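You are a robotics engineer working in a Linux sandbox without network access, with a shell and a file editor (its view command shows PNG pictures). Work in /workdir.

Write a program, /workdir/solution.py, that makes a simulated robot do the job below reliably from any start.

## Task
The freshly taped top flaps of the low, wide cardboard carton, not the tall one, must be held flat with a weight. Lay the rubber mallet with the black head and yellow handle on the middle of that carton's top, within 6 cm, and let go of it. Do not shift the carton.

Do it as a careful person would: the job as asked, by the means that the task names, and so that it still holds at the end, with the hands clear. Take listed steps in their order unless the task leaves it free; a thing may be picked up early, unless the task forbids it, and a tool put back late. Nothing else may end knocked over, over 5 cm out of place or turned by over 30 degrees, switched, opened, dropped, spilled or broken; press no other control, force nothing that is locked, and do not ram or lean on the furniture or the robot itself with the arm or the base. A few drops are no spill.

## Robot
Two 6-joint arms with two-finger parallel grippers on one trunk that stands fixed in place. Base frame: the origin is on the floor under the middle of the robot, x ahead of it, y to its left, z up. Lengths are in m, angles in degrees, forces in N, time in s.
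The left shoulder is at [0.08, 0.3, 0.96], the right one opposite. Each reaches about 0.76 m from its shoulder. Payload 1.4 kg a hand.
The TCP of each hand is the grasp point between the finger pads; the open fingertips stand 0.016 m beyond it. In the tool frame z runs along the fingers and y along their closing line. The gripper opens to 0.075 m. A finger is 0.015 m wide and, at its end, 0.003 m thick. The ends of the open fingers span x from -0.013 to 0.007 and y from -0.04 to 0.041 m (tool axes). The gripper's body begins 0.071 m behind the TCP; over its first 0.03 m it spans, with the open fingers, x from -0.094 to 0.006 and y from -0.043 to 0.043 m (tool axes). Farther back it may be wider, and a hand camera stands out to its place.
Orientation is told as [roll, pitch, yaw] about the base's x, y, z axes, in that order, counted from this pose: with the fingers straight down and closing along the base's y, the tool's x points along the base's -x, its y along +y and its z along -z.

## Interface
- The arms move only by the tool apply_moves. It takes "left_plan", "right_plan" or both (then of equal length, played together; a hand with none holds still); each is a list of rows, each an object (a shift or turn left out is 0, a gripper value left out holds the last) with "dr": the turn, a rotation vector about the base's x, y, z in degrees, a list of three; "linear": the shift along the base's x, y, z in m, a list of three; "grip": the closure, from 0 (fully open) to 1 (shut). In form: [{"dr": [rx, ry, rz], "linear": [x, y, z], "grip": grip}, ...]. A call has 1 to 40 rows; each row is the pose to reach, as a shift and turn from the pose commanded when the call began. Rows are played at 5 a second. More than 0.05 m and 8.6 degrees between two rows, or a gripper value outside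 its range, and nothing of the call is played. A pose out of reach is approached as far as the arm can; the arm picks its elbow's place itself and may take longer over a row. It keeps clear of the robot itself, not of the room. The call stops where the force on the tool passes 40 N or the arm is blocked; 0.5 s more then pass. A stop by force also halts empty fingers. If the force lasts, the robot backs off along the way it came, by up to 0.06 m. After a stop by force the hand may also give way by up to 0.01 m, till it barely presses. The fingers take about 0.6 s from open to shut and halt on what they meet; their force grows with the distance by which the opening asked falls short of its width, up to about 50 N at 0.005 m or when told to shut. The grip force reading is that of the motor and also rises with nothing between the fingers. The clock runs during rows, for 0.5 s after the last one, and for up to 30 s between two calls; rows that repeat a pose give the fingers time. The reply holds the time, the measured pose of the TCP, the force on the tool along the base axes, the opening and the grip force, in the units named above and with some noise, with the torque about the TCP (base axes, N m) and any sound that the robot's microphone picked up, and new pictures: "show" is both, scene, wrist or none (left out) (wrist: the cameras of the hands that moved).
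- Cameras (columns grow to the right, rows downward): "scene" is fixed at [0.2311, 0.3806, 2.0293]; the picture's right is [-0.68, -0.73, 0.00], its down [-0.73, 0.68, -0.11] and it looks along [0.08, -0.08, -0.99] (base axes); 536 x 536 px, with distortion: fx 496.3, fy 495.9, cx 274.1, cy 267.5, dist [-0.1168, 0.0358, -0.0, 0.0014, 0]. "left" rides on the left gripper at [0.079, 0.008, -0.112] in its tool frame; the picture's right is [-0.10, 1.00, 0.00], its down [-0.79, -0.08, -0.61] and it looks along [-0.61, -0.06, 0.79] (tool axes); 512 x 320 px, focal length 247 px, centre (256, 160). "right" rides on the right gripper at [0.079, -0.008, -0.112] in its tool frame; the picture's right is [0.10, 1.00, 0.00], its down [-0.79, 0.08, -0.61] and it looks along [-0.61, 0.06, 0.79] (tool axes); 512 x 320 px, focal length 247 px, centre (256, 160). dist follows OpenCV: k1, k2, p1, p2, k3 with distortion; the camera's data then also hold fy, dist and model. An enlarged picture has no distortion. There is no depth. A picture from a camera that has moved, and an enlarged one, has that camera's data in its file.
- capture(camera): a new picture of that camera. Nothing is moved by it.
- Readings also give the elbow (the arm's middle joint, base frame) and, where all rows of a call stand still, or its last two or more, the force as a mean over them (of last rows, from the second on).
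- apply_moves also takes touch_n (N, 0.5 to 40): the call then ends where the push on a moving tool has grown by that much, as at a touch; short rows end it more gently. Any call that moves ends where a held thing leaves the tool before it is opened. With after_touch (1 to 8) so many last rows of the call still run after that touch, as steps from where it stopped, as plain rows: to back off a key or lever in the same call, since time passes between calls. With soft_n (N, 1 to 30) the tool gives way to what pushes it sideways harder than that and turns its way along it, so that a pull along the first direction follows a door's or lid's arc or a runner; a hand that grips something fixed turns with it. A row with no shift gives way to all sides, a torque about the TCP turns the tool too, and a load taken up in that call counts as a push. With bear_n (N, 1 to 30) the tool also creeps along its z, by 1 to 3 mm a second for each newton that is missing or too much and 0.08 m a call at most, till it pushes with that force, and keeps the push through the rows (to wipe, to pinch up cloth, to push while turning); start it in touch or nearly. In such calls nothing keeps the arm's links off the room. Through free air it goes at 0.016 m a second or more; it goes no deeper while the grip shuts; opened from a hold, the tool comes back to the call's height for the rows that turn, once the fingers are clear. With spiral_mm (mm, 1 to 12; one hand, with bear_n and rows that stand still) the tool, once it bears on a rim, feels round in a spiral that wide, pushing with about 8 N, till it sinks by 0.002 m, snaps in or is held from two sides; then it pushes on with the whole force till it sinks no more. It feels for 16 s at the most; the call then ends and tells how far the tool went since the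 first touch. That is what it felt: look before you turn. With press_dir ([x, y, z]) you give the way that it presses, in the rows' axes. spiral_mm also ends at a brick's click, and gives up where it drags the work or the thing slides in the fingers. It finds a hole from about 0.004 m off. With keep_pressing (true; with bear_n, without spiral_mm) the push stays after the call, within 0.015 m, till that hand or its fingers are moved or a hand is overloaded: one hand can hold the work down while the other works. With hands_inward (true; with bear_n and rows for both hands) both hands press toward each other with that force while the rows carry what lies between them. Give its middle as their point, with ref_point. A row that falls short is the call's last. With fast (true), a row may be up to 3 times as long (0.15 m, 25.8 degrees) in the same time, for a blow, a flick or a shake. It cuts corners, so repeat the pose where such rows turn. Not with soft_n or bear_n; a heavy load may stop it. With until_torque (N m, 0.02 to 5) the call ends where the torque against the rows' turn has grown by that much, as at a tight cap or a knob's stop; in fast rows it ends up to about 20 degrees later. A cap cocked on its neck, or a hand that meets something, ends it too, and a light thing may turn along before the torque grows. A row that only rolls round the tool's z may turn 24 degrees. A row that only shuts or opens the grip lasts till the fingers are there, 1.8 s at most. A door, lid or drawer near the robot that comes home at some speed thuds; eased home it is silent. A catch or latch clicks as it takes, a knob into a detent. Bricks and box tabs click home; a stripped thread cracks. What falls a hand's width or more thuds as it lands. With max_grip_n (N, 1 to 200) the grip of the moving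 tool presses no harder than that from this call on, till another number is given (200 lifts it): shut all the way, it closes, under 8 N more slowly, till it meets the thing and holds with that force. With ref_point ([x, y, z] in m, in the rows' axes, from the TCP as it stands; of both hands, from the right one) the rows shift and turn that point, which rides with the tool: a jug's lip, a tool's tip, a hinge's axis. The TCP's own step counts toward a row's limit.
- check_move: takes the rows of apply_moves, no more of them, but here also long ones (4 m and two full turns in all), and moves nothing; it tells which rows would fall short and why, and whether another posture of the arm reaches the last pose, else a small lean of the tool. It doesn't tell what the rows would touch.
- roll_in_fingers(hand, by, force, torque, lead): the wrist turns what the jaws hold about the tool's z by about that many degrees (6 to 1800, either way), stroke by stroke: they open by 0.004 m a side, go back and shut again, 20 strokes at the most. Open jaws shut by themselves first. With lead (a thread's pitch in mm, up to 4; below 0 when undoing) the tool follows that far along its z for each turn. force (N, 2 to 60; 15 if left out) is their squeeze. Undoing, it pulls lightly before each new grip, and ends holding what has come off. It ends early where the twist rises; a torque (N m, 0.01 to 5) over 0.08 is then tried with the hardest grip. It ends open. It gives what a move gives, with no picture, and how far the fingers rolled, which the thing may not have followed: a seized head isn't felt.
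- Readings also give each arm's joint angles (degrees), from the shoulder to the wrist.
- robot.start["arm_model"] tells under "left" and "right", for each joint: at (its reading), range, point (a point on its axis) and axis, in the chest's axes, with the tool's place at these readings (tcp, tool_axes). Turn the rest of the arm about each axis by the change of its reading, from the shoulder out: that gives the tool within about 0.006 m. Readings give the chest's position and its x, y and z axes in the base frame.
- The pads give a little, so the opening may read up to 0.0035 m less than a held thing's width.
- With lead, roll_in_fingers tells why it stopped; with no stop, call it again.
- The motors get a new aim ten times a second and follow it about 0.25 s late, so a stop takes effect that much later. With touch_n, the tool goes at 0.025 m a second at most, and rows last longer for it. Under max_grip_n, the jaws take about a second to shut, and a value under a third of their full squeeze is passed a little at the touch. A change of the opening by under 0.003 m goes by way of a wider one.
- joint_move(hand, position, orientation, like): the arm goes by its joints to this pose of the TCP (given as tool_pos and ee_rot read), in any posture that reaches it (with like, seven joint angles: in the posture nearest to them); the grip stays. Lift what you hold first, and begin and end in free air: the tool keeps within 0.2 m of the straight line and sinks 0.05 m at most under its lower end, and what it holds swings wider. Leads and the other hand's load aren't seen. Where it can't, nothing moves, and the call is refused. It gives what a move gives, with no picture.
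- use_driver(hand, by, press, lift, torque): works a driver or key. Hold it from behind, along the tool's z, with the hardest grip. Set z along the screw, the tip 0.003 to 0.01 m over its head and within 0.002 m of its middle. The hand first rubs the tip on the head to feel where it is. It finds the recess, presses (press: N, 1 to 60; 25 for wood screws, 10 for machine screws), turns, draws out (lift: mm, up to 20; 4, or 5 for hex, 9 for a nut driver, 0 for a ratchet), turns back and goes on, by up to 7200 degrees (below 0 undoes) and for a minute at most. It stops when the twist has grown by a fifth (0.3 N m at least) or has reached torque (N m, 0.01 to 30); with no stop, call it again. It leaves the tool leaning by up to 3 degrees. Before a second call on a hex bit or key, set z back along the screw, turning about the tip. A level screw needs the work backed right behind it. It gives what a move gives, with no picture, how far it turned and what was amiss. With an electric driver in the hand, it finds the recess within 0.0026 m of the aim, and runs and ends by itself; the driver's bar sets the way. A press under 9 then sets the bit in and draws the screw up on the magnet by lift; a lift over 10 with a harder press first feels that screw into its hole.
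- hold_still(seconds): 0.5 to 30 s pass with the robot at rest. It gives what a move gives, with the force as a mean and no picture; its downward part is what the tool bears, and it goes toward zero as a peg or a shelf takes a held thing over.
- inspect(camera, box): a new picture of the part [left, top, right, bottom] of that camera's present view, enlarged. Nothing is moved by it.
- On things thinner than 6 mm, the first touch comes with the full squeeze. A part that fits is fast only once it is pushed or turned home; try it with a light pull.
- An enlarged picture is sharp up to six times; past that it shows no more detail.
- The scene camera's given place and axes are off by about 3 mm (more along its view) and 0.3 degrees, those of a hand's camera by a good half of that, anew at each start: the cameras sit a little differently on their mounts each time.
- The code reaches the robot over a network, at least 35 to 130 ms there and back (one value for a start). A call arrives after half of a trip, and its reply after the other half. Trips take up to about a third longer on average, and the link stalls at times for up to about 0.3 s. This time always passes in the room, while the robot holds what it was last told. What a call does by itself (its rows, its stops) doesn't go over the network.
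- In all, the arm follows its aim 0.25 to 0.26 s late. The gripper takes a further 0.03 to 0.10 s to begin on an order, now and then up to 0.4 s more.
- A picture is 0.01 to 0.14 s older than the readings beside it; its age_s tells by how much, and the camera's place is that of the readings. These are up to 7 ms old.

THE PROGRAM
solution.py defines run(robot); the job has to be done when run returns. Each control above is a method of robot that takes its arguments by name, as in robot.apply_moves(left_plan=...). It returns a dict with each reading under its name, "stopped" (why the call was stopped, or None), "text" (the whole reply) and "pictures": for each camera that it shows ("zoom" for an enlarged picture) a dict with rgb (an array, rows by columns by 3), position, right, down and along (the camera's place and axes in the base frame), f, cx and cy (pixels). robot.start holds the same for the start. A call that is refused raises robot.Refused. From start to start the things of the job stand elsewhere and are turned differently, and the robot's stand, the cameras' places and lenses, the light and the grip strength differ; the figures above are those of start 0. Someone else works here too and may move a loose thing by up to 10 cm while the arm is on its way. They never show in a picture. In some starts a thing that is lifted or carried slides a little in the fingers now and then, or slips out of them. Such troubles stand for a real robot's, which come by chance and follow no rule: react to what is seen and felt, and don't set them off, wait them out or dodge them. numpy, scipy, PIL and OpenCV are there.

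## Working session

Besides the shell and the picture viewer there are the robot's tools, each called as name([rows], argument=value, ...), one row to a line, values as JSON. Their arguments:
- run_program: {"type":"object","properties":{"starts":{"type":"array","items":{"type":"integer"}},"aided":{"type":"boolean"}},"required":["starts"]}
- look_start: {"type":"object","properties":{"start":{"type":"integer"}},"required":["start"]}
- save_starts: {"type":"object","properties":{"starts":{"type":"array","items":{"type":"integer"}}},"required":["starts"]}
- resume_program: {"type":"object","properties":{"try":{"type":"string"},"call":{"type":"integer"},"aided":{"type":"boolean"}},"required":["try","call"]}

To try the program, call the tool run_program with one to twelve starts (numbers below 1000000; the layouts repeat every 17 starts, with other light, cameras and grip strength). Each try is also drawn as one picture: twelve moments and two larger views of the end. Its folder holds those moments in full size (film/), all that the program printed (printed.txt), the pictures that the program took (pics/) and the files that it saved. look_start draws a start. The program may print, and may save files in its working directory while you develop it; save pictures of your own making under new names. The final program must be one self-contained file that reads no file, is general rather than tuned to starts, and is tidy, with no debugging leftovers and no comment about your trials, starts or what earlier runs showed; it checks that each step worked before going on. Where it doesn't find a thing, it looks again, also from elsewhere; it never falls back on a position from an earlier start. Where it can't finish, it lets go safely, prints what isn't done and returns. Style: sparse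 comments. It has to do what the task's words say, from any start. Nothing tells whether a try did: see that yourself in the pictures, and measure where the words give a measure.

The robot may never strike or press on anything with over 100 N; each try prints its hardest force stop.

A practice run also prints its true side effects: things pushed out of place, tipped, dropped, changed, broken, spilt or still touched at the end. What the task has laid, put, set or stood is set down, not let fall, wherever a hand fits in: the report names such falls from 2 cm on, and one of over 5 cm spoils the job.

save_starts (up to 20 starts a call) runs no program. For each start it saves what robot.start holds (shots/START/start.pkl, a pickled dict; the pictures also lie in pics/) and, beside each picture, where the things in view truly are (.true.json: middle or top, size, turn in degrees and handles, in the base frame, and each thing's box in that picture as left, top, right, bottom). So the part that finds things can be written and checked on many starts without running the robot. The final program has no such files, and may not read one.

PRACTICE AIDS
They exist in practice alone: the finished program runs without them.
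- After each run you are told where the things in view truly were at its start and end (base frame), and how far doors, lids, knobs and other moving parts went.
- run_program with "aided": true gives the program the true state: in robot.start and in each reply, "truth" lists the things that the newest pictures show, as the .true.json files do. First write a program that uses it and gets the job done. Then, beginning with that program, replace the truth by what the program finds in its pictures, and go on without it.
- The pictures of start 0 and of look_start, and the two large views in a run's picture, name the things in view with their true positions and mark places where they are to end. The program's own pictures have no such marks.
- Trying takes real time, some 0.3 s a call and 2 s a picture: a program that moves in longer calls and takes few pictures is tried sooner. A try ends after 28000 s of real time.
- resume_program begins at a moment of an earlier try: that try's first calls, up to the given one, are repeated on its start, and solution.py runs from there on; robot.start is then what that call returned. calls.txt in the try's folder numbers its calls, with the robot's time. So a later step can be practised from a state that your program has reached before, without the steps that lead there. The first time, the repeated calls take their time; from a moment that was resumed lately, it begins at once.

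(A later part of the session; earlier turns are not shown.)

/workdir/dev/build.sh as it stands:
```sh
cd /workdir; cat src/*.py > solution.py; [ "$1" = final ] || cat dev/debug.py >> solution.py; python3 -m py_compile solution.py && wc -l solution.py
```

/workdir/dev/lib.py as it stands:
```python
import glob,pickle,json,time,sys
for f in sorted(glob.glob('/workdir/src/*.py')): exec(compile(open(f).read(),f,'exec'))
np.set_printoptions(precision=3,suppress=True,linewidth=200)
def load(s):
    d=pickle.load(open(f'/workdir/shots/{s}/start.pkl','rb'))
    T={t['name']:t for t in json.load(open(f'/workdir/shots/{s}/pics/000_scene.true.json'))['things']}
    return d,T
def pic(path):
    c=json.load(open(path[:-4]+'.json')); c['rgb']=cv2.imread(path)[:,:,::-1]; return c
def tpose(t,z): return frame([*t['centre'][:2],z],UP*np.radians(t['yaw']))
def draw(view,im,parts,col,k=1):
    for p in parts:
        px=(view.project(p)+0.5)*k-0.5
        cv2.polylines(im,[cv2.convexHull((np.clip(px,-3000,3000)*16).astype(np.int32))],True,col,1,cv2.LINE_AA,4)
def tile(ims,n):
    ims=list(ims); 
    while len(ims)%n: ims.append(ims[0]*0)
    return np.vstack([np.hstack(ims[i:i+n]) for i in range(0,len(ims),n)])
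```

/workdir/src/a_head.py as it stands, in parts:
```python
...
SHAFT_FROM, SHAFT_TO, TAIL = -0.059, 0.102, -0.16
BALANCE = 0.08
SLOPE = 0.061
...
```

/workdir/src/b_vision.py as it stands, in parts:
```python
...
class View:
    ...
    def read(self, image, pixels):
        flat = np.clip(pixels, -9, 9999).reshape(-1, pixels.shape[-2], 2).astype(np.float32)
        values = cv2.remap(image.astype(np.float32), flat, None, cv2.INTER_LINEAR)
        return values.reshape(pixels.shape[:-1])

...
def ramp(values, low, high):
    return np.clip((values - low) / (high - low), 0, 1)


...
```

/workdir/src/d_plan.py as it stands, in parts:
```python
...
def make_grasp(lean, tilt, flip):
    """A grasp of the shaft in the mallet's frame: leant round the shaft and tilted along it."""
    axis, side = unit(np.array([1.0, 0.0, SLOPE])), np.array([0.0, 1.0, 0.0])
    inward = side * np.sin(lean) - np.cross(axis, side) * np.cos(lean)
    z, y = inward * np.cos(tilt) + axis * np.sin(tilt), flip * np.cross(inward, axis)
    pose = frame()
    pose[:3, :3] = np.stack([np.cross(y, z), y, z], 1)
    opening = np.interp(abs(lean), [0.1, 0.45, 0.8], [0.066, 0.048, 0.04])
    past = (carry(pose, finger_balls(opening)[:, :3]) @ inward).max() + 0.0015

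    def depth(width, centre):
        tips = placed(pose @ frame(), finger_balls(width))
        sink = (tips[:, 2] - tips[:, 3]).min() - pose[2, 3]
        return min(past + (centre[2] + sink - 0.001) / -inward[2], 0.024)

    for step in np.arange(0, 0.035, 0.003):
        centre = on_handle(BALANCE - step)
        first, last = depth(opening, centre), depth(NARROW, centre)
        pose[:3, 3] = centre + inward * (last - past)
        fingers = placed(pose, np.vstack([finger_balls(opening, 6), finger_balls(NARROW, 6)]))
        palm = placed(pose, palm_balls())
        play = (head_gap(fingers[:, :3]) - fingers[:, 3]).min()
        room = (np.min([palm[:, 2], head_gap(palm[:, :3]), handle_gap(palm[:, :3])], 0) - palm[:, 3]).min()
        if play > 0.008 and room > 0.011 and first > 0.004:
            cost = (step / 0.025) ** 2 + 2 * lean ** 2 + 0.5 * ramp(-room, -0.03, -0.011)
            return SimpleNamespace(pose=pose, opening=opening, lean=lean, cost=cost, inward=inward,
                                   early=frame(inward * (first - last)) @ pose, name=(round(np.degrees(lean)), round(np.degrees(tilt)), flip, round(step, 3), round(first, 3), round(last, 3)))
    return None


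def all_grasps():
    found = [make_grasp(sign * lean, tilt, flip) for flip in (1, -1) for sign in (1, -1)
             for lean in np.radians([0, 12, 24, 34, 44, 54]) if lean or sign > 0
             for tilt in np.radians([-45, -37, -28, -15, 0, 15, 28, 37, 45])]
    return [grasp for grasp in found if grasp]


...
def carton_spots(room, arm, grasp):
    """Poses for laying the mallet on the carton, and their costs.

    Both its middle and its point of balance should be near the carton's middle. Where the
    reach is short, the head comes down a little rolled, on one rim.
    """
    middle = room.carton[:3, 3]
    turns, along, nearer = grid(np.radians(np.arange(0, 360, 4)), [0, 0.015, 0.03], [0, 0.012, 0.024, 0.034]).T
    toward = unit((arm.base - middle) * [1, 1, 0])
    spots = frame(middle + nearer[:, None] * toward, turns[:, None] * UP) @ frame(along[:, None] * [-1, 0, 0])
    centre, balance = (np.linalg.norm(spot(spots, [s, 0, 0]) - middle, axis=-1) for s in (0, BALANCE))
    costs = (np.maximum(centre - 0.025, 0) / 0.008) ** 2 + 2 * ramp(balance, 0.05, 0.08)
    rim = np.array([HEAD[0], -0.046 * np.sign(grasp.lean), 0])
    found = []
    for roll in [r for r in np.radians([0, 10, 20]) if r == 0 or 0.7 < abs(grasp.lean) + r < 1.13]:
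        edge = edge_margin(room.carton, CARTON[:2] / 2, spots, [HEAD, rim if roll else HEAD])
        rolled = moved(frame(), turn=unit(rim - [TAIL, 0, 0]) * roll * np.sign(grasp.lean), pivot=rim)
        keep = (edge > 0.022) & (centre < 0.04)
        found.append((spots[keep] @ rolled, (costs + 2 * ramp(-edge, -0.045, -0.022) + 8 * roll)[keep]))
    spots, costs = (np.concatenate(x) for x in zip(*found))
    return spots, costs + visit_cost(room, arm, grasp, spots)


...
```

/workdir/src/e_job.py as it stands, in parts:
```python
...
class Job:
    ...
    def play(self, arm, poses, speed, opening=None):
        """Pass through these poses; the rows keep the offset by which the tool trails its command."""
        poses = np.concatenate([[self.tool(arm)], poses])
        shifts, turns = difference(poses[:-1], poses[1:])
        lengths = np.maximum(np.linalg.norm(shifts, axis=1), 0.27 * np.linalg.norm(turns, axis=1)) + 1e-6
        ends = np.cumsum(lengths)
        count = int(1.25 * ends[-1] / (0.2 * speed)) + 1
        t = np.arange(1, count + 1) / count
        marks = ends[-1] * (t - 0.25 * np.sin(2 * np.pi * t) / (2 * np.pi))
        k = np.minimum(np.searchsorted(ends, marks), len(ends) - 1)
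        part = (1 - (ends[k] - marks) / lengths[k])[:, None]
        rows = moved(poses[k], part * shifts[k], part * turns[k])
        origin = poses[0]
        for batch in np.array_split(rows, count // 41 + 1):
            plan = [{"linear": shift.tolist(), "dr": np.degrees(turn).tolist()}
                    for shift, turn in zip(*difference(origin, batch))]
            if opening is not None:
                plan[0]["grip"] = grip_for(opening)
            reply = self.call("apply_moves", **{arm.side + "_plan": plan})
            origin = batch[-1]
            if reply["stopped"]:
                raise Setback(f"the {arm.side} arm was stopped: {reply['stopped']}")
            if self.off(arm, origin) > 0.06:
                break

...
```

```bash
cd /workdir; python3 - <<'E'
s=open('src/a_head.py').read()
s=s.replace("BALANCE = 0.08","BALANCE = 0.097")
open('src/a_head.py','w').write(s)
s=open('src/d_plan.py').read()
s=s.replace("for step in np.arange(0, 0.035, 0.003):","for step in np.arange(0.008, 0.045, 0.002):")
s=s.replace("play > 0.008 and","play > 0.007 and")
s=s.replace("cost = (step / 0.025) ** 2 + 2 * lean ** 2","cost = (step / 0.014) ** 2 + 2 * lean ** 2")
s=s.replace("[-45, -37, -28, -15, 0, 15, 28, 37, 45]","[-40, -28, -18, -9, 0, 9, 18, 28, 40]")
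s=s.replace("2 * ramp(balance, 0.05, 0.08)","2 * ramp(balance, 0.055, 0.095)")
open('src/d_plan.py','w').write(s)
E
python3 dev/t9.py 2>&1 | cut -c1-250
```

```text
95 5.296142578125
17 left [0.0, 28.0, -1.0, 0.022, 0.024, 0.024] roll 0 cost 3.4 g 2.5 q0 [-16.  62.  85.  35.   5.  -7.] q1 [36. 64. 57. 66. -0.  0.] to [-0.022 -0.016] 3.4 1.0 [ 1.02  5.56 -0.06] True
1 left [54.0, 0.0, 1.0, 0.01, 0.012, 0.018] roll 0 cost 5.0 g 2.3 q0 [ -32.   77.  132.  -18.   16. -107.] q1 [-19.  35.  28.  43.  -5. -91.] to [-0.017  0.021] 3.2 0.7 [ 1.02  7.71 -0.05] True
2 left [12.0, 9.0, 1.0, 0.01, 0.019, 0.022] roll 0 cost 1.8 g 0.6 q0 [  5.  53.  73.  81. -14.  -8.] q1 [  36.   46.   29.   92.   -9. -105.] to [-0.023  0.019] 2.7 0.5 [ 1.02 12.67 -0.09] True
3 right [-12.0, -18.0, 1.0, 0.016, 0.019, 0.022] roll 0 cost 14.8 g 1.4 q0 [ 28.  43.  50.  69. -13.  85.] q1 [36. 36. 38. 76. 14. -9.] to ('table', array([0.495, 0.075]), -132) 2.0 0.4 [ 1.   10.15 -0.04] True
3 left [54.0, -18.0, 1.0, 0.022, 0.011, 0.018] roll 10 cost 9.9 g 4.4 q0 [-34.  69. 118. -14.  10. -88.] q1 [-18.  27.  18.  36.  -7. -83.] to [-0.033  0.011] 1.7 0.3 [ 1.02 10.   -0.06] True
4 left [-44.0, -9.0, 1.0, 0.016, 0.013, 0.018] roll 0 cost 3.5 g 2.5 q0 [-56.  42.  58.  66.  44.   7.] q1 [-14.  48.  42.  55.  15.  69.] to [-0.003 -0.026] 2.2 0.4 [ 1.02  4.34 -0.07] True
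5 left [44.0, 0.0, 1.0, 0.01, 0.013, 0.018] roll 0 cost 3.6 g 1.7 q0 [-40.  35.  46.  73. -44. -12.] q1 [-19.  42.  33.  56. -10. -85.] to [0.015 0.026] 2.5 0.4 [ 1.02 11.57 -0.03] True
6 right [44.0, -9.0, 1.0, 0.016, 0.013, 0.018] roll 0 cost 4.6 g 2.5 q0 [  2.  22.  25.  49. -23. -59.] q1 [ 34.  51.  47.  53. -18. -66.] to [-0.009  0.024] 2.9 0.4 [ 1.02  4.95 -0.06] True
7 right [44.0, 18.0, 1.0, 0.014, 0.013, 0.018] roll 0 cost 6.5 g 2.3 q0 [  15.   60.  102.   -1.    2. -114.] q1 [  32.   30.   16.   56.   -8. -105.] to [-0.032 -0.003] 2.7 0.3 [ 1.02 10.24 -0.07] True
8 left [24.0, 28.0, -1.0, 0.028, 0.015, 0.019] roll 0 cost 6.0 g 4.4 q0 [-49.  52.  72.  39.  25.   5.] q1 [-16.  40.  19.  75. -18.  64.] to [-0.014  0.017] 3.5 0.4 [ 1.02  5.12 -0.06] True
9 right [-54.0, 0.0, 1.0, 0.01, 0.012, 0.018] roll 10 cost 5.8 g 2.3 q0 [  4.  77. 129.  -4.  37.  61.] q1 [32. 30. 25. 32. 12. 90.] to [ 0.01  -0.029] 2.9 0.5 [ 1.02 10.18 -0.05] True
10 left [-12.0, -9.0, 1.0, 0.012, 0.019, 0.022] roll 0 cost 1.8 g 0.8 q0 [-13.  52.  66.  74.  13. -17.] q1 [29. 67. 59. 85.  1. 62.] to [ 0.015 -0.022] 3.3 0.3 [ 1.02  7.88 -0.12] True
11 left [-54.0, -18.0, 1.0, 0.022, 0.011, 0.018] roll 10 cost 9.9 g 4.4 q0 [-54.  32.  46.  52.  51.  21.] q1 [-17.  26.  16.  37.   5.  84.] to [-0.031 -0.005] 2.5 0.7 [ 1.02 10.   -0.04] True
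12 right [44.0, 18.0, 1.0, 0.014, 0.013, 0.018] roll 10 cost 6.9 g 2.3 q0 [  16.   67.  115.   -6.    1. -113.] q1 [  36.   33.   28.   38.   -6. -104.] to [-0.022  0.001] 3.2 0.7 [ 1.02 10.   -0.06] True
13 left [0.0, -40.0, 1.0, 0.028, 0.024, 0.024] roll 0 cost 6.4 g 4.3 q0 [-42.  28.  28.  54.  -8.  11.] q1 [-19.  44.  26.  73.  11. -15.] to [-0.023  0.006] 3.9 0.7 [ 1.02  3.74 -0.07] True
14 left [12.0, -9.0, 1.0, 0.012, 0.019, 0.022] roll 0 cost 6.3 g 0.8 q0 [-35.  52.  66.  81. -12.  48.] q1 [ -42.   41.   47.   73.    8. -102.] to ('table', array([0.48, 0.01]), -120) 3.9 0.5 [ 0.99 13.37 -0.03] True
14 right [44.0, 0.0, 1.0, 0.01, 0.013, 0.018] roll 0 cost 2.7 g 1.7 q0 [ 48.  45.  66.  62. -44. -17.] q1 [ 12.  39.  27.  58.  -4. -91.] to [-0.005  0.03 ] 2.7 0.6 [ 1.02  2.56 -0.11] True
15 right [-12.0, 28.0, -1.0, 0.024, 0.018, 0.022] roll 0 cost 15.8 g 3.0 q0 [ 30.  29.  27.  72. -27.  29.] q1 [ 20.  43.  52.  67.  31. -86.] to ('table', array([ 0.55 , -0.145]), 108) 2.4 0.7 [ 0.89  9.89 -0.15] True
15 left [-44.0, -18.0, 1.0, 0.022, 0.013, 0.017] roll 20 cost 10.2 g 3.8 q0 [-49.  30.  39.  45.  30.  42.] q1 [-16.  28.  17.  37.   3.  87.] to [-0.034 -0.006] 2.0 0.4 [ 1.02 20.   -0.12] True
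16 left [-44.0, -28.0, 1.0, 0.032, 0.012, 0.016] roll 20 cost 12.9 g 6.7 q0 [-59.  23.  24.  72.  46.   1.] q1 [-22.  31.  23.  33.   1.  82.] to [-0.032 -0.003] 1.9 0.4 [ 1.02 20.   -0.05] True
```

```bash
cd /workdir; sed -i 's/            if reply\["stopped"\]:/            if reply["stopped"] and "blocked" not in reply["stopped"]:/' src/e_job.py; sh dev/build.sh
```

```text
1091 solution.py
```

run_program(starts=[11,16,7,9], aided=true)

```text
start 11: the program ran to its end; ended at 92 s after 67 calls; force stops 0; side effects: none; picture: runs/013_start11/film.png
truly, at the start (base frame, m): rubber mallet middle [0.525, -0.093, 0.819], turned 128.0 degrees; carton middle [0.803, 0.081, 0.859], turned -59.0 degrees; tape measure middle [0.813, -0.318, 0.823], turned -135.0 degrees
truly, at the end (base frame, m): rubber mallet middle [0.77, 0.064, 0.956], turned 94.0 degrees; carton middle [0.803, 0.081, 0.859], turned -59.0 degrees
PLAN ('left', [-54.0, -18.0, 1.0, 0.022, 0.011, 0.018], 11.4, array([0.776, 0.089, 0.924]), 96)

start 16: the program ran to its end; ended at 86 s after 62 calls; force stops 0; side effects: none; picture: runs/013_start16/film.png
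truly, at the start (base frame, m): rubber mallet middle [0.487, -0.132, 0.819], turned 140.0 degrees; carton middle [0.783, 0.019, 0.859], turned 127.0 degrees; tape measure middle [0.742, -0.317, 0.823], turned -135.0 degrees
truly, at the end (base frame, m): rubber mallet middle [0.747, 0.027, 0.956], turned 89.0 degrees; carton middle [0.783, 0.019, 0.859], turned 127.0 degrees
PLAN ('left', [-44.0, -28.0, 1.0, 0.032, 0.012, 0.016], 12.4, array([0.76 , 0.014, 0.925]), 93)

start 7: the program ran to its end; ended at 101 s after 62 calls; force stops 0; side effects: none; picture: runs/013_start7/film.png
truly, at the start (base frame, m): rubber mallet middle [0.523, -0.141, 0.819], turned -45.0 degrees; carton middle [0.631, 0.062, 0.859], turned -43.0 degrees; tape measure middle [0.742, -0.318, 0.823], turned -135.0 degrees
truly, at the end (base frame, m): rubber mallet middle [0.6, 0.054, 0.956], turned -45.0 degrees; carton middle [0.631, 0.062, 0.859], turned -43.0 degrees
PLAN ('right', [44.0, 18.0, 1.0, 0.014, 0.013, 0.018], 6.6, array([0.6  , 0.059, 0.927]), -40)
Trying again: the mallet is not where it was
PLAN ('right', [24.0, 28.0, -1.0, 0.028, 0.015, 0.019], 9.0, array([0.6  , 0.06 , 0.936]), -49)

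start 9: the program ran to its end; ended at 139 s after 82 calls; force stops 0; side effects: none; picture: runs/013_start9/film.png
truly, at the start (base frame, m): rubber mallet middle [0.457, -0.202, 0.819], turned 140.0 degrees; carton middle [0.665, 0.105, 0.859], turned 44.0 degrees; tape measure middle [0.65, -0.297, 0.823], turned -135.0 degrees
truly, at the end (base frame, m): rubber mallet middle [0.457, -0.202, 0.819], turned 140.0 degrees; carton middle [0.665, 0.105, 0.859], turned 44.0 degrees; tape measure middle [0.65, -0.297, 0.823], turned -135.0 degrees
PLAN ('right', [-54.0, 0.0, 1.0, 0.01, 0.012, 0.018], 5.8, array([0.674, 0.075, 0.932]), 132)
Trying again: the mallet was lost from sight
PLAN ('right', [-54.0, 0.0, 1.0, 0.01, 0.012, 0.018], 5.8, array([0.674, 0.075, 0.931]), 132)
Trying again: the mallet was lost from sight
PLAN ('right', [-54.0, 0.0, 1.0, 0.01, 0.012, 0.018], 5.8, array([0.674, 0.075, 0.932]), 132)
Trying again: the mallet was lost from sight
PLAN ('right', [-54.0, 0.0, 1.0, 0.01, 0.012, 0.018], 5.8, array([0.674, 0.075, 0.932]), 132)
Trying again: the mallet was lost from sight
PLAN ('right', [-54.0, 0.0, 1.0, 0.01, 0.012, 0.018], 5.8, array([0.674, 0.075, 0.932]), 132)
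Trying again: the mallet was lost from sight
```

```bash
cd /workdir; cat > dev/lg.sh <<'E'
# usage: lg.sh run from to
sed -n "${2:-1},${3:-\$}p" /workdir/runs/$1/log.txt | sed -e 's/  */ /g' -e 's/\[ /[/g' -e 's/ \]/]/g' -e 's/; the commanded pose is now the measured one//' -e 's/hand out of reach, approached as far as the arm can/OOR/' -e 's/ G [0-9.]*//' | cut -c1-${4:-210}
E
sh dev/lg.sh 013_start11 28; sh dev/lg.sh 013_start9 1 18
```

```text
 19 t33 l n2 [0 0 0] [0 0 0] -> [483 -37 821] [56 -6 -68] F [0 -4 1] gap 0.0205 lag [0 5 -7] q [0.2 -0.6 0.5 -0.4 0.6 -0.] 
 T rub [0.526, -0.092, 0.819] yaw 128.0 tilt 1 z [0.79, 0.849]
 20 capture left
 SIGHT True ag 0.51 [0.69 0.93] shift [1. -1. -1.] turn [0.3 -1.4 0.4] spread [0. 1. 0. 14. 18. 7.]
 21 t35 l n6 [0 0 40] [0 0 0] -> [478 -34 826] [54 -6 -68] F [2 -5 -8] gap 0.0205 lag [5 1 29] q [0.1 2.2 -1.2 2. 1.9 1.5] 
 T rub [0.52, -0.089, 0.821] yaw 129.0 tilt 3 z [0.787, 0.854]
 22 t37 l n5 [5 -4 35] [0 -2 0] -> [478 -34 851] [54 -4 -69] F [1 -1 -6] gap 0.0205 lag [10 -2 39] q [0.1 2.4 -2. 0.4 3.3 1.6] 
 T rub [0.52, -0.09, 0.844] yaw 128.0 tilt 3 z [0.807, 0.882]
 23 capture left
 SIGHT True ag 0.57 [0.95 0.93] shift [6. 0. 8.] turn [-1.3 -1.6 1.4] spread [0. 1. 1. 19. 19. 6.]
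 24 t40 l n8 [79 -21 80] [-6 1 -16] -> [557 -57 928] [50 -9 -83] F [-7 8 -6] gap 0.0192 lag [10 0 42] q [0.2 2.6 -1.3 -2. 1.9 1.5] 
 T rub [0.581, -0.123, 0.927] yaw 111.0 tilt 19 z [0.875, 0.978]
 25 t43 l n11 [102 79 77] [-1 -6 -10] -> [658 22 1010] [55 -11 -93] F [-1 1 -5] gap 0.0192 lag [11 -1 37] q [0.2 1. -1.6 -4. 0.9 1.8] 
 T rub [0.671, -0.049, 1.015] yaw 101.0 tilt 17 z [0.956, 1.074]
 26 t46 l n12 [107 135 -12] [6 -9 -7] -> [766 154 973] [60 -7 -102] F [11 -4 -5] gap 0.0192 lag [10 2 63] q [0.1 1.9 -2.7 -4. 0.8 1.6] 
 T rub [0.768, 0.082, 0.974] yaw 93.0 tilt 11 z [0.926, 1.023]
 27 capture scene
 T rub [0.768, 0.082, 0.972] yaw 93.0 tilt 11 z [0.923, 1.021]
 28 capture left
 SIGHT True ag 0.53 [0.65 0.94] shift [4. 1. 7.] turn [2.4 -2.6 -0.1] spread [1. 1. 1. 16. 19. 23.]
 29 t48 l n4 [4 -16 20] [-1 -6 1] -> [775 142 983] [65 -6 -102] F [9 -2 -5] gap 0.0192 lag [5 -2 72] q [-0.3 3.4 -0.7 -5.9 1.3 1.5] 
 T rub [0.778, 0.073, 0.985] yaw 93.0 tilt 7 z [0.939, 1.03]
 30 t50 l n2 [-4 -4 9] [-1 -1 0] -> [771 138 984] [65 -6 -101] F [18 -5 -4] gap 0.0192 lag [5 -1 81] q [-0.2 4.6 0.6 -7.1 0.9 1.4] 
 T rub [0.775, 0.069, 0.984] yaw 94.0 tilt 7 z [0.939, 1.029]
 31 t50 l n2 [-1 0 9] [-1 -1 0] -> [771 138 993] [66 -6 -101] F [14 -4 -4] gap 0.0191 lag [3 -1 81] q [-0.1 4.4 0.1 -6.7 0.5 1.3] 
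 T rub [0.775, 0.069, 0.994] yaw 94.0 tilt 6 z [0.948, 1.04]
 32 t52 l n2 [-1 1 -9] [0 0 0] -> [768 138 986] [66 -7 -102] F [-4 2 -6] gap 0.0177 lag [6 -1 79] q [-0.1 3.5 -1.4 -5.9 0.8 1.3] 
 T rub [0.773, 0.068, 0.988] yaw 94.0 tilt 14 z [0.933, 1.042]
 33 t53 l n2 [2 0 -9] [0 0 0] -> [768 138 984] [66 -6 -102] F [-6 2 -5] gap 0.0177 lag [8 0 71] q [-0. 2.8 -1.2 -6.5 0.7 1.4] 
 T rub [0.774, 0.069, 0.987] yaw 94.0 tilt 15 z [0.932, 1.041]
 34 t54 l n2 [2 0 -9] [0 0 0] -> [770 139 986] [67 -6 -102] F [6 -3 -3] gap 0.0177 lag [8 -1 61] q [-0.1 2.1 -1.1 -6.2 0.7 1.4] 
 T rub [0.775, 0.069, 0.988] yaw 94.0 tilt 14 z [0.933, 1.042]
 35 t55 l n2 [0 -1 -9] [0 1 0] -> [770 138 981] [67 -6 -102] F [3 -1 -3] gap 0.0177 lag [8 -1 57] q [-0.1 1.5 -2.1 -5. 0.7 1.4] 
 T rub [0.775, 0.068, 0.984] yaw 94.0 tilt 14 z [0.929, 1.038]
 36 t56 l n2 [1 0 -9] [0 1 0] -> [769 138 976] [66 -6 -102] F [-10 3 -5] gap 0.0177 lag [10 -1 53] q [-0. 1.1 -2.3 -5. 0.7 1.5] 
 T rub [0.774, 0.069, 0.978] yaw 94.0 tilt 15 z [0.924, 1.033]
 37 t57 l n2 [1 0 -9] [0 0 0] -> [770 138 973] [66 -6 -102] F [0 0 -1] gap 0.0177 lag [10 -1 46] q [-0. 0.8 -1.6 -5.6 0.6 1.5] 
 T rub [0.775, 0.068, 0.976] yaw 94.0 tilt 14 z [0.922, 1.031]
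 38 t58 l n2 [0 0 -9] [0 0 0] -> [771 138 973] [67 -6 -102] F [1 0 -1] gap 0.0177 lag [9 0 38] q [0. 0.5 -1.2 -5.2 0.6 1.4] 
 T rub [0.776, 0.068, 0.976] yaw 94.0 tilt 14 z [0.922, 1.03]
 39 t59 l n2 [-1 1 -9] [0 1 0] -> [772 138 971] [67 -6 -102] F [-8 2 -3] gap 0.0177 lag [8 0 30] q [0. 0.3 -1.2 -4. 0.5 1.] 
 T rub [0.777, 0.068, 0.975] yaw 94.0 tilt 13 z [0.922, 1.028]
 40 t60 l n2 [-2 0 -9] [0 1 0] -> [772 138 971] [67 -6 -102] F [3 -1 0] gap 0.0176 lag [6 0 22] q [0. 0. -1.3 -2.6 0.4 0.6] 
 T rub [0.777, 0.068, 0.975] yaw 94.0 tilt 13 z [0.922, 1.027]
 41 t61 l n2 [-2 0 -9] [0 2 0] -> [772 138 970] [67 -6 -102] F [-9 2 -1] gap 0.0176 lag [4 0 13] q [0.1 -0.2 -1.1 -1.6 0.3 0.2] 
 42 t62 l n2 [-2 0 -9] [0 2 0] -> [772 137 970] [68 -6 -102] F [8 -2 1] gap 0.0176 lag [3 1 4] q [0.2 -0.7 -1.7 0.3 -0. -0.5] 
 T rub [0.777, 0.067, 0.974] yaw 94.0 tilt 13 z [0.922, 1.025]
 43 t63 l n2 [-2 1 -9] [0 2 0] -> [772 139 969] [67 -6 -102] F [-15 4 -2] gap 0.0176 lag [1 1 -3] q [0.1 -0.9 -1.7 1.2 -0.1 -1.1] 
 T rub [0.777, 0.067, 0.973] yaw 94.0 tilt 13 z [0.923, 1.024]
 44 t64 l n2 [-2 -1 -9] [0 1 0] -> [772 138 969] [67 -6 -102] F [-3 0 0] gap 0.0176 lag [-1 1 -13] q [0.1 -1.1 -1. 1.5 -0.2 -1.6] 
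 T rub [0.778, 0.067, 0.973] yaw 94.0 tilt 13 z [0.923, 1.024]
 45 capture scene
 46 t66 l n2 [0 0 0] [0 0 0] -> [770 137 961] [66 -6 -102] F [-5 1 -1] gap 0.0306 lag [1 2 -5] q [0.1 -1.2 -1.9 1.2 0.1 -1.8] 
 T rub [0.77, 0.064, 0.956] yaw 94.0 tilt 0 z [0.927, 0.985]
 47 t67 l n2 [0 0 -9] [0 0 0] -> [770 137 959] [66 -7 -102] F [-2 0 2] gap 0.0306 lag [1 2 -12] q [0.1 -1.1 -0.1 -0.5 0.1 -0.1] 
 48 t68 l n2 [0 0 -9] [2 0 -1] -> [772 136 955] [67 -6 -102] F [3 -2 3] gap 0.0304 lag [-1 3 -16] q [0.2 -0.9 0.8 -0.3 -0. 0.4] 
 49 t69 l n2 [-2 1 -9] [1 1 0] -> [773 136 954] [68 -6 -102] F [5 -1 3] gap 0.0302 lag [-4 4 -25] q [0.2 -1. 0.8 1.7 -0.2 0.1] 
 50 t70 l n3 [-3 1 -9] [0 2 0] -> [774 136 954] [68 -6 -102] F [5 -2 2] gap 0.0301 lag [-8 4 -33] q [0.2 -1.1 0.7 3.6 -0.2 -0.3] 
 T car [0.803, 0.081, 0.858] yaw -59.0 tilt 0 z [0.79, 0.927]
 51 t72 l n3 [-4 1 -9] [0 2 0] -> [773 136 953] [68 -6 -102] F [-2 0 2] gap 0.0301 lag [-11 5 -42] q [0.2 -1.5 0.5 5.3 -0.3 -0.7] 
 52 t73 l n2 [-3 1 -9] [0 2 0] -> [772 137 953] [67 -6 -102] F [5 -1 3] gap 0.0301 lag [-13 5 -51] q [0.2 -1.9 0.9 5.3 -0.4 -1.] 
 53 t74 l n2 [-2 0 -9] [0 1 0] -> [772 136 952] [67 -6 -102] F [-4 1 4] gap 0.0303 lag [-15 6 -59] q [0.2 -2.2 1.2 5.6 -0.4 -1.1] 
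 54 t75 l n2 [-2 1 -9] [0 1 0] -> [772 137 952] [67 -6 -102] F [3 -1 6] gap 0.0303 lag [-17 7 -67] q [0.2 -2.8 1.3 6.1 -0.3 -1.2] 
 55 t76 l n2 [-2 1 -9] [0 1 0] -> [772 136 951] [67 -6 -102] F [-4 0 6] gap 0.0302 lag [-19 7 -76] q [0.3 -3.2 1.7 6. -0.4 -1.4] 
 56 t77 l n2 [0 0 0] [0 0 0] -> [773 137 955] [68 -6 -102] F [0 -1 6] gap 0.0395 lag [-20 7 -80] q [0.3 -3.2 1.8 6.8 -0.7 -1.4] 
 57 capture scene
 58 t78 l n4 [-18 -2 8] [0 0 0] -> [759 137 956] [69 -6 -102] F [13 -4 4] gap 0.0396 lag [-25 6 -73] q [-0.1 -2.2 1.6 9.2 -0.2 -1.4] 
 59 t80 l n2 [-4 -2 7] [1 1 0] -> [755 137 956] [67 -6 -102] F [13 -3 4] gap 0.0393 lag [-25 4 -66] q [-0.3 -2. 0.9 9.7 0.1 -1.3] 
 60 t81 l n4 [-18 -4 14] [0 0 0] -> [736 137 957] [65 -5 -101] F [8 -2 3] gap 0.0393 lag [-24 0 -52] q [-0.5 -0.8 2.4 6.9 -0.3 -1.4] 
 61 t82 l n3 [1 -3 14] [-1 -2 -1] -> [730 137 958] [65 -5 -102] F [11 -3 2] gap 0.0398 lag [-17 -3 -39] q [-0.6 -0.7 1.5 5.2 -0.5 -1.1] 
 62 t84 l n3 [7 -3 13] [-1 -2 0] -> [730 137 958] [65 -5 -102] F [-1 1 1] gap 0.0403 lag [-10 -6 -26] q [-0.5 -0.8 0.4 3.5 -0.8 -0.9] 
 63 capture left
 SIGHT True ag 0.60 [0.97 0.94] shift [-14. 3. -5.] turn [0.9 -0.2 -3.4] spread [1. 1. 1. 5. 20. 6.]
 64 t85 l n5 [-21 -6 25] [-1 -2 0] -> [705 130 959] [64 -6 -102] F [7 -1 0] gap 0.04 lag [-6 -5 -3] q [-0.5 0.6 0.5 1.5 -0.4 -0.5] 
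 T car [0.803, 0.081, 0.859] yaw -59.0 tilt 0 z [0.79, 0.927]
 65 t87 l n3 [4 1 23] [-1 -3 0] -> [704 129 970] [65 -6 -102] F [3 -1 -1] gap 0.0402 lag [0 -3 10] q [-0.3 0.8 0.1 -0.5 0.1 0.] 
 66 t92 l n19 [-375 99 61] [-59 37 51] -> [330 225 1042] [2 -41 -16] F [4 -2 4] gap 0.0402 lag [-3 0 -2] q [0. 0.2 0.3 0.4 -0. -0.3] 
 67 capture scene
ROOM carton [0.808 0.08 0.92] 121 mallet [0.775 0.064 0.92] 94 miss 0.037
 1 t10 l n9 [-60 45 141] [3 -41 9] -> [334 348 1032] [0 -40 10] F [2 0 1] gap 0.075 lag [0 0 -1] q [0.3 0.4 0.6 -0.5 -0.4 -0.1] 
 T rub [0.457, -0.202, 0.819] yaw 140.0 tilt 0 z [0.79, 0.848]
 T car [0.665, 0.105, 0.859] yaw 44.0 tilt 0 z [0.79, 0.927]
 2 t13 r n11 [-107 -159 146] [-13 -39 -34] -> [288 -460 1032] [0 -40 -35] F [3 0 1] gap 0.075 lag [0 1 -1] q [-0.2 0.4 0.6 -0.4 0.6 -0.2] 
 3 capture scene
ROOM carton [0.664 0.104 0.927] 44 mallet [0.457 -0.202 0.79] 140 miss 0.394
PLAN ('right', [-54.0, 0.0, 1.0, 0.01, 0.012, 0.018], 5.8, array([0.674, 0.075, 0.932]), 132)
 4 t23 r n15 [64 264 -146] [66 -1 13] -> [354 -198 887] [54 3 -41] F [-1 -1 2] gap 0.0398 lag [-2 2 -2] q [0.1 -0.7 0.3 -0.7 0.7 0.2] 
 5 capture right
 SIGHT True ag 0.85 [0.94 0.87] shift [1. -4. -15.] turn [0.1 -2.3 1.1] spread [2. 1. 4. 25. 19. 12.]
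 6 capture scene
 7 t26 r n8 [14 19 -53] [2 3 2] -> [363 -177 832] [54 6 -39] F [-2 1 0] gap 0.0398 lag [2 0 0] q [0. -0.6 -0.6 0. 0.2 0.2] 
 8 t26 r n1 [4 -2 2] [0 0 0] -> [368 -178 834] [54 6 -39] F [-3 0 2] gap 0.0398 lag [2 0 0] q [0. -0.2 -0.4 0.2 -0.2 0.1] 
 9 capture right
 SIGHT True ag 0.50 [0.94 0.84] shift [-5. -1. -0.] turn [1.5 1.5 -1.9] spread [1. 1. 2. 19. 18. 8.]
 10 t28 r n4 [17 17 -17] [-3 0 -2] -> [385 -162 818] [52 4 -41] F [0 -1 3] gap 0.0398 lag [2 0 -1] q [0.2 -0.4 -0.2 -0.4 -0.4 0.2] 
 11 capture right
 SIGHT False ag 0.39 [0.95 0.68] shift [-0. -3. -1.] turn [-2.4 -2.3 4.] spread [1. 1. 1. 19. 14. 8.]
```

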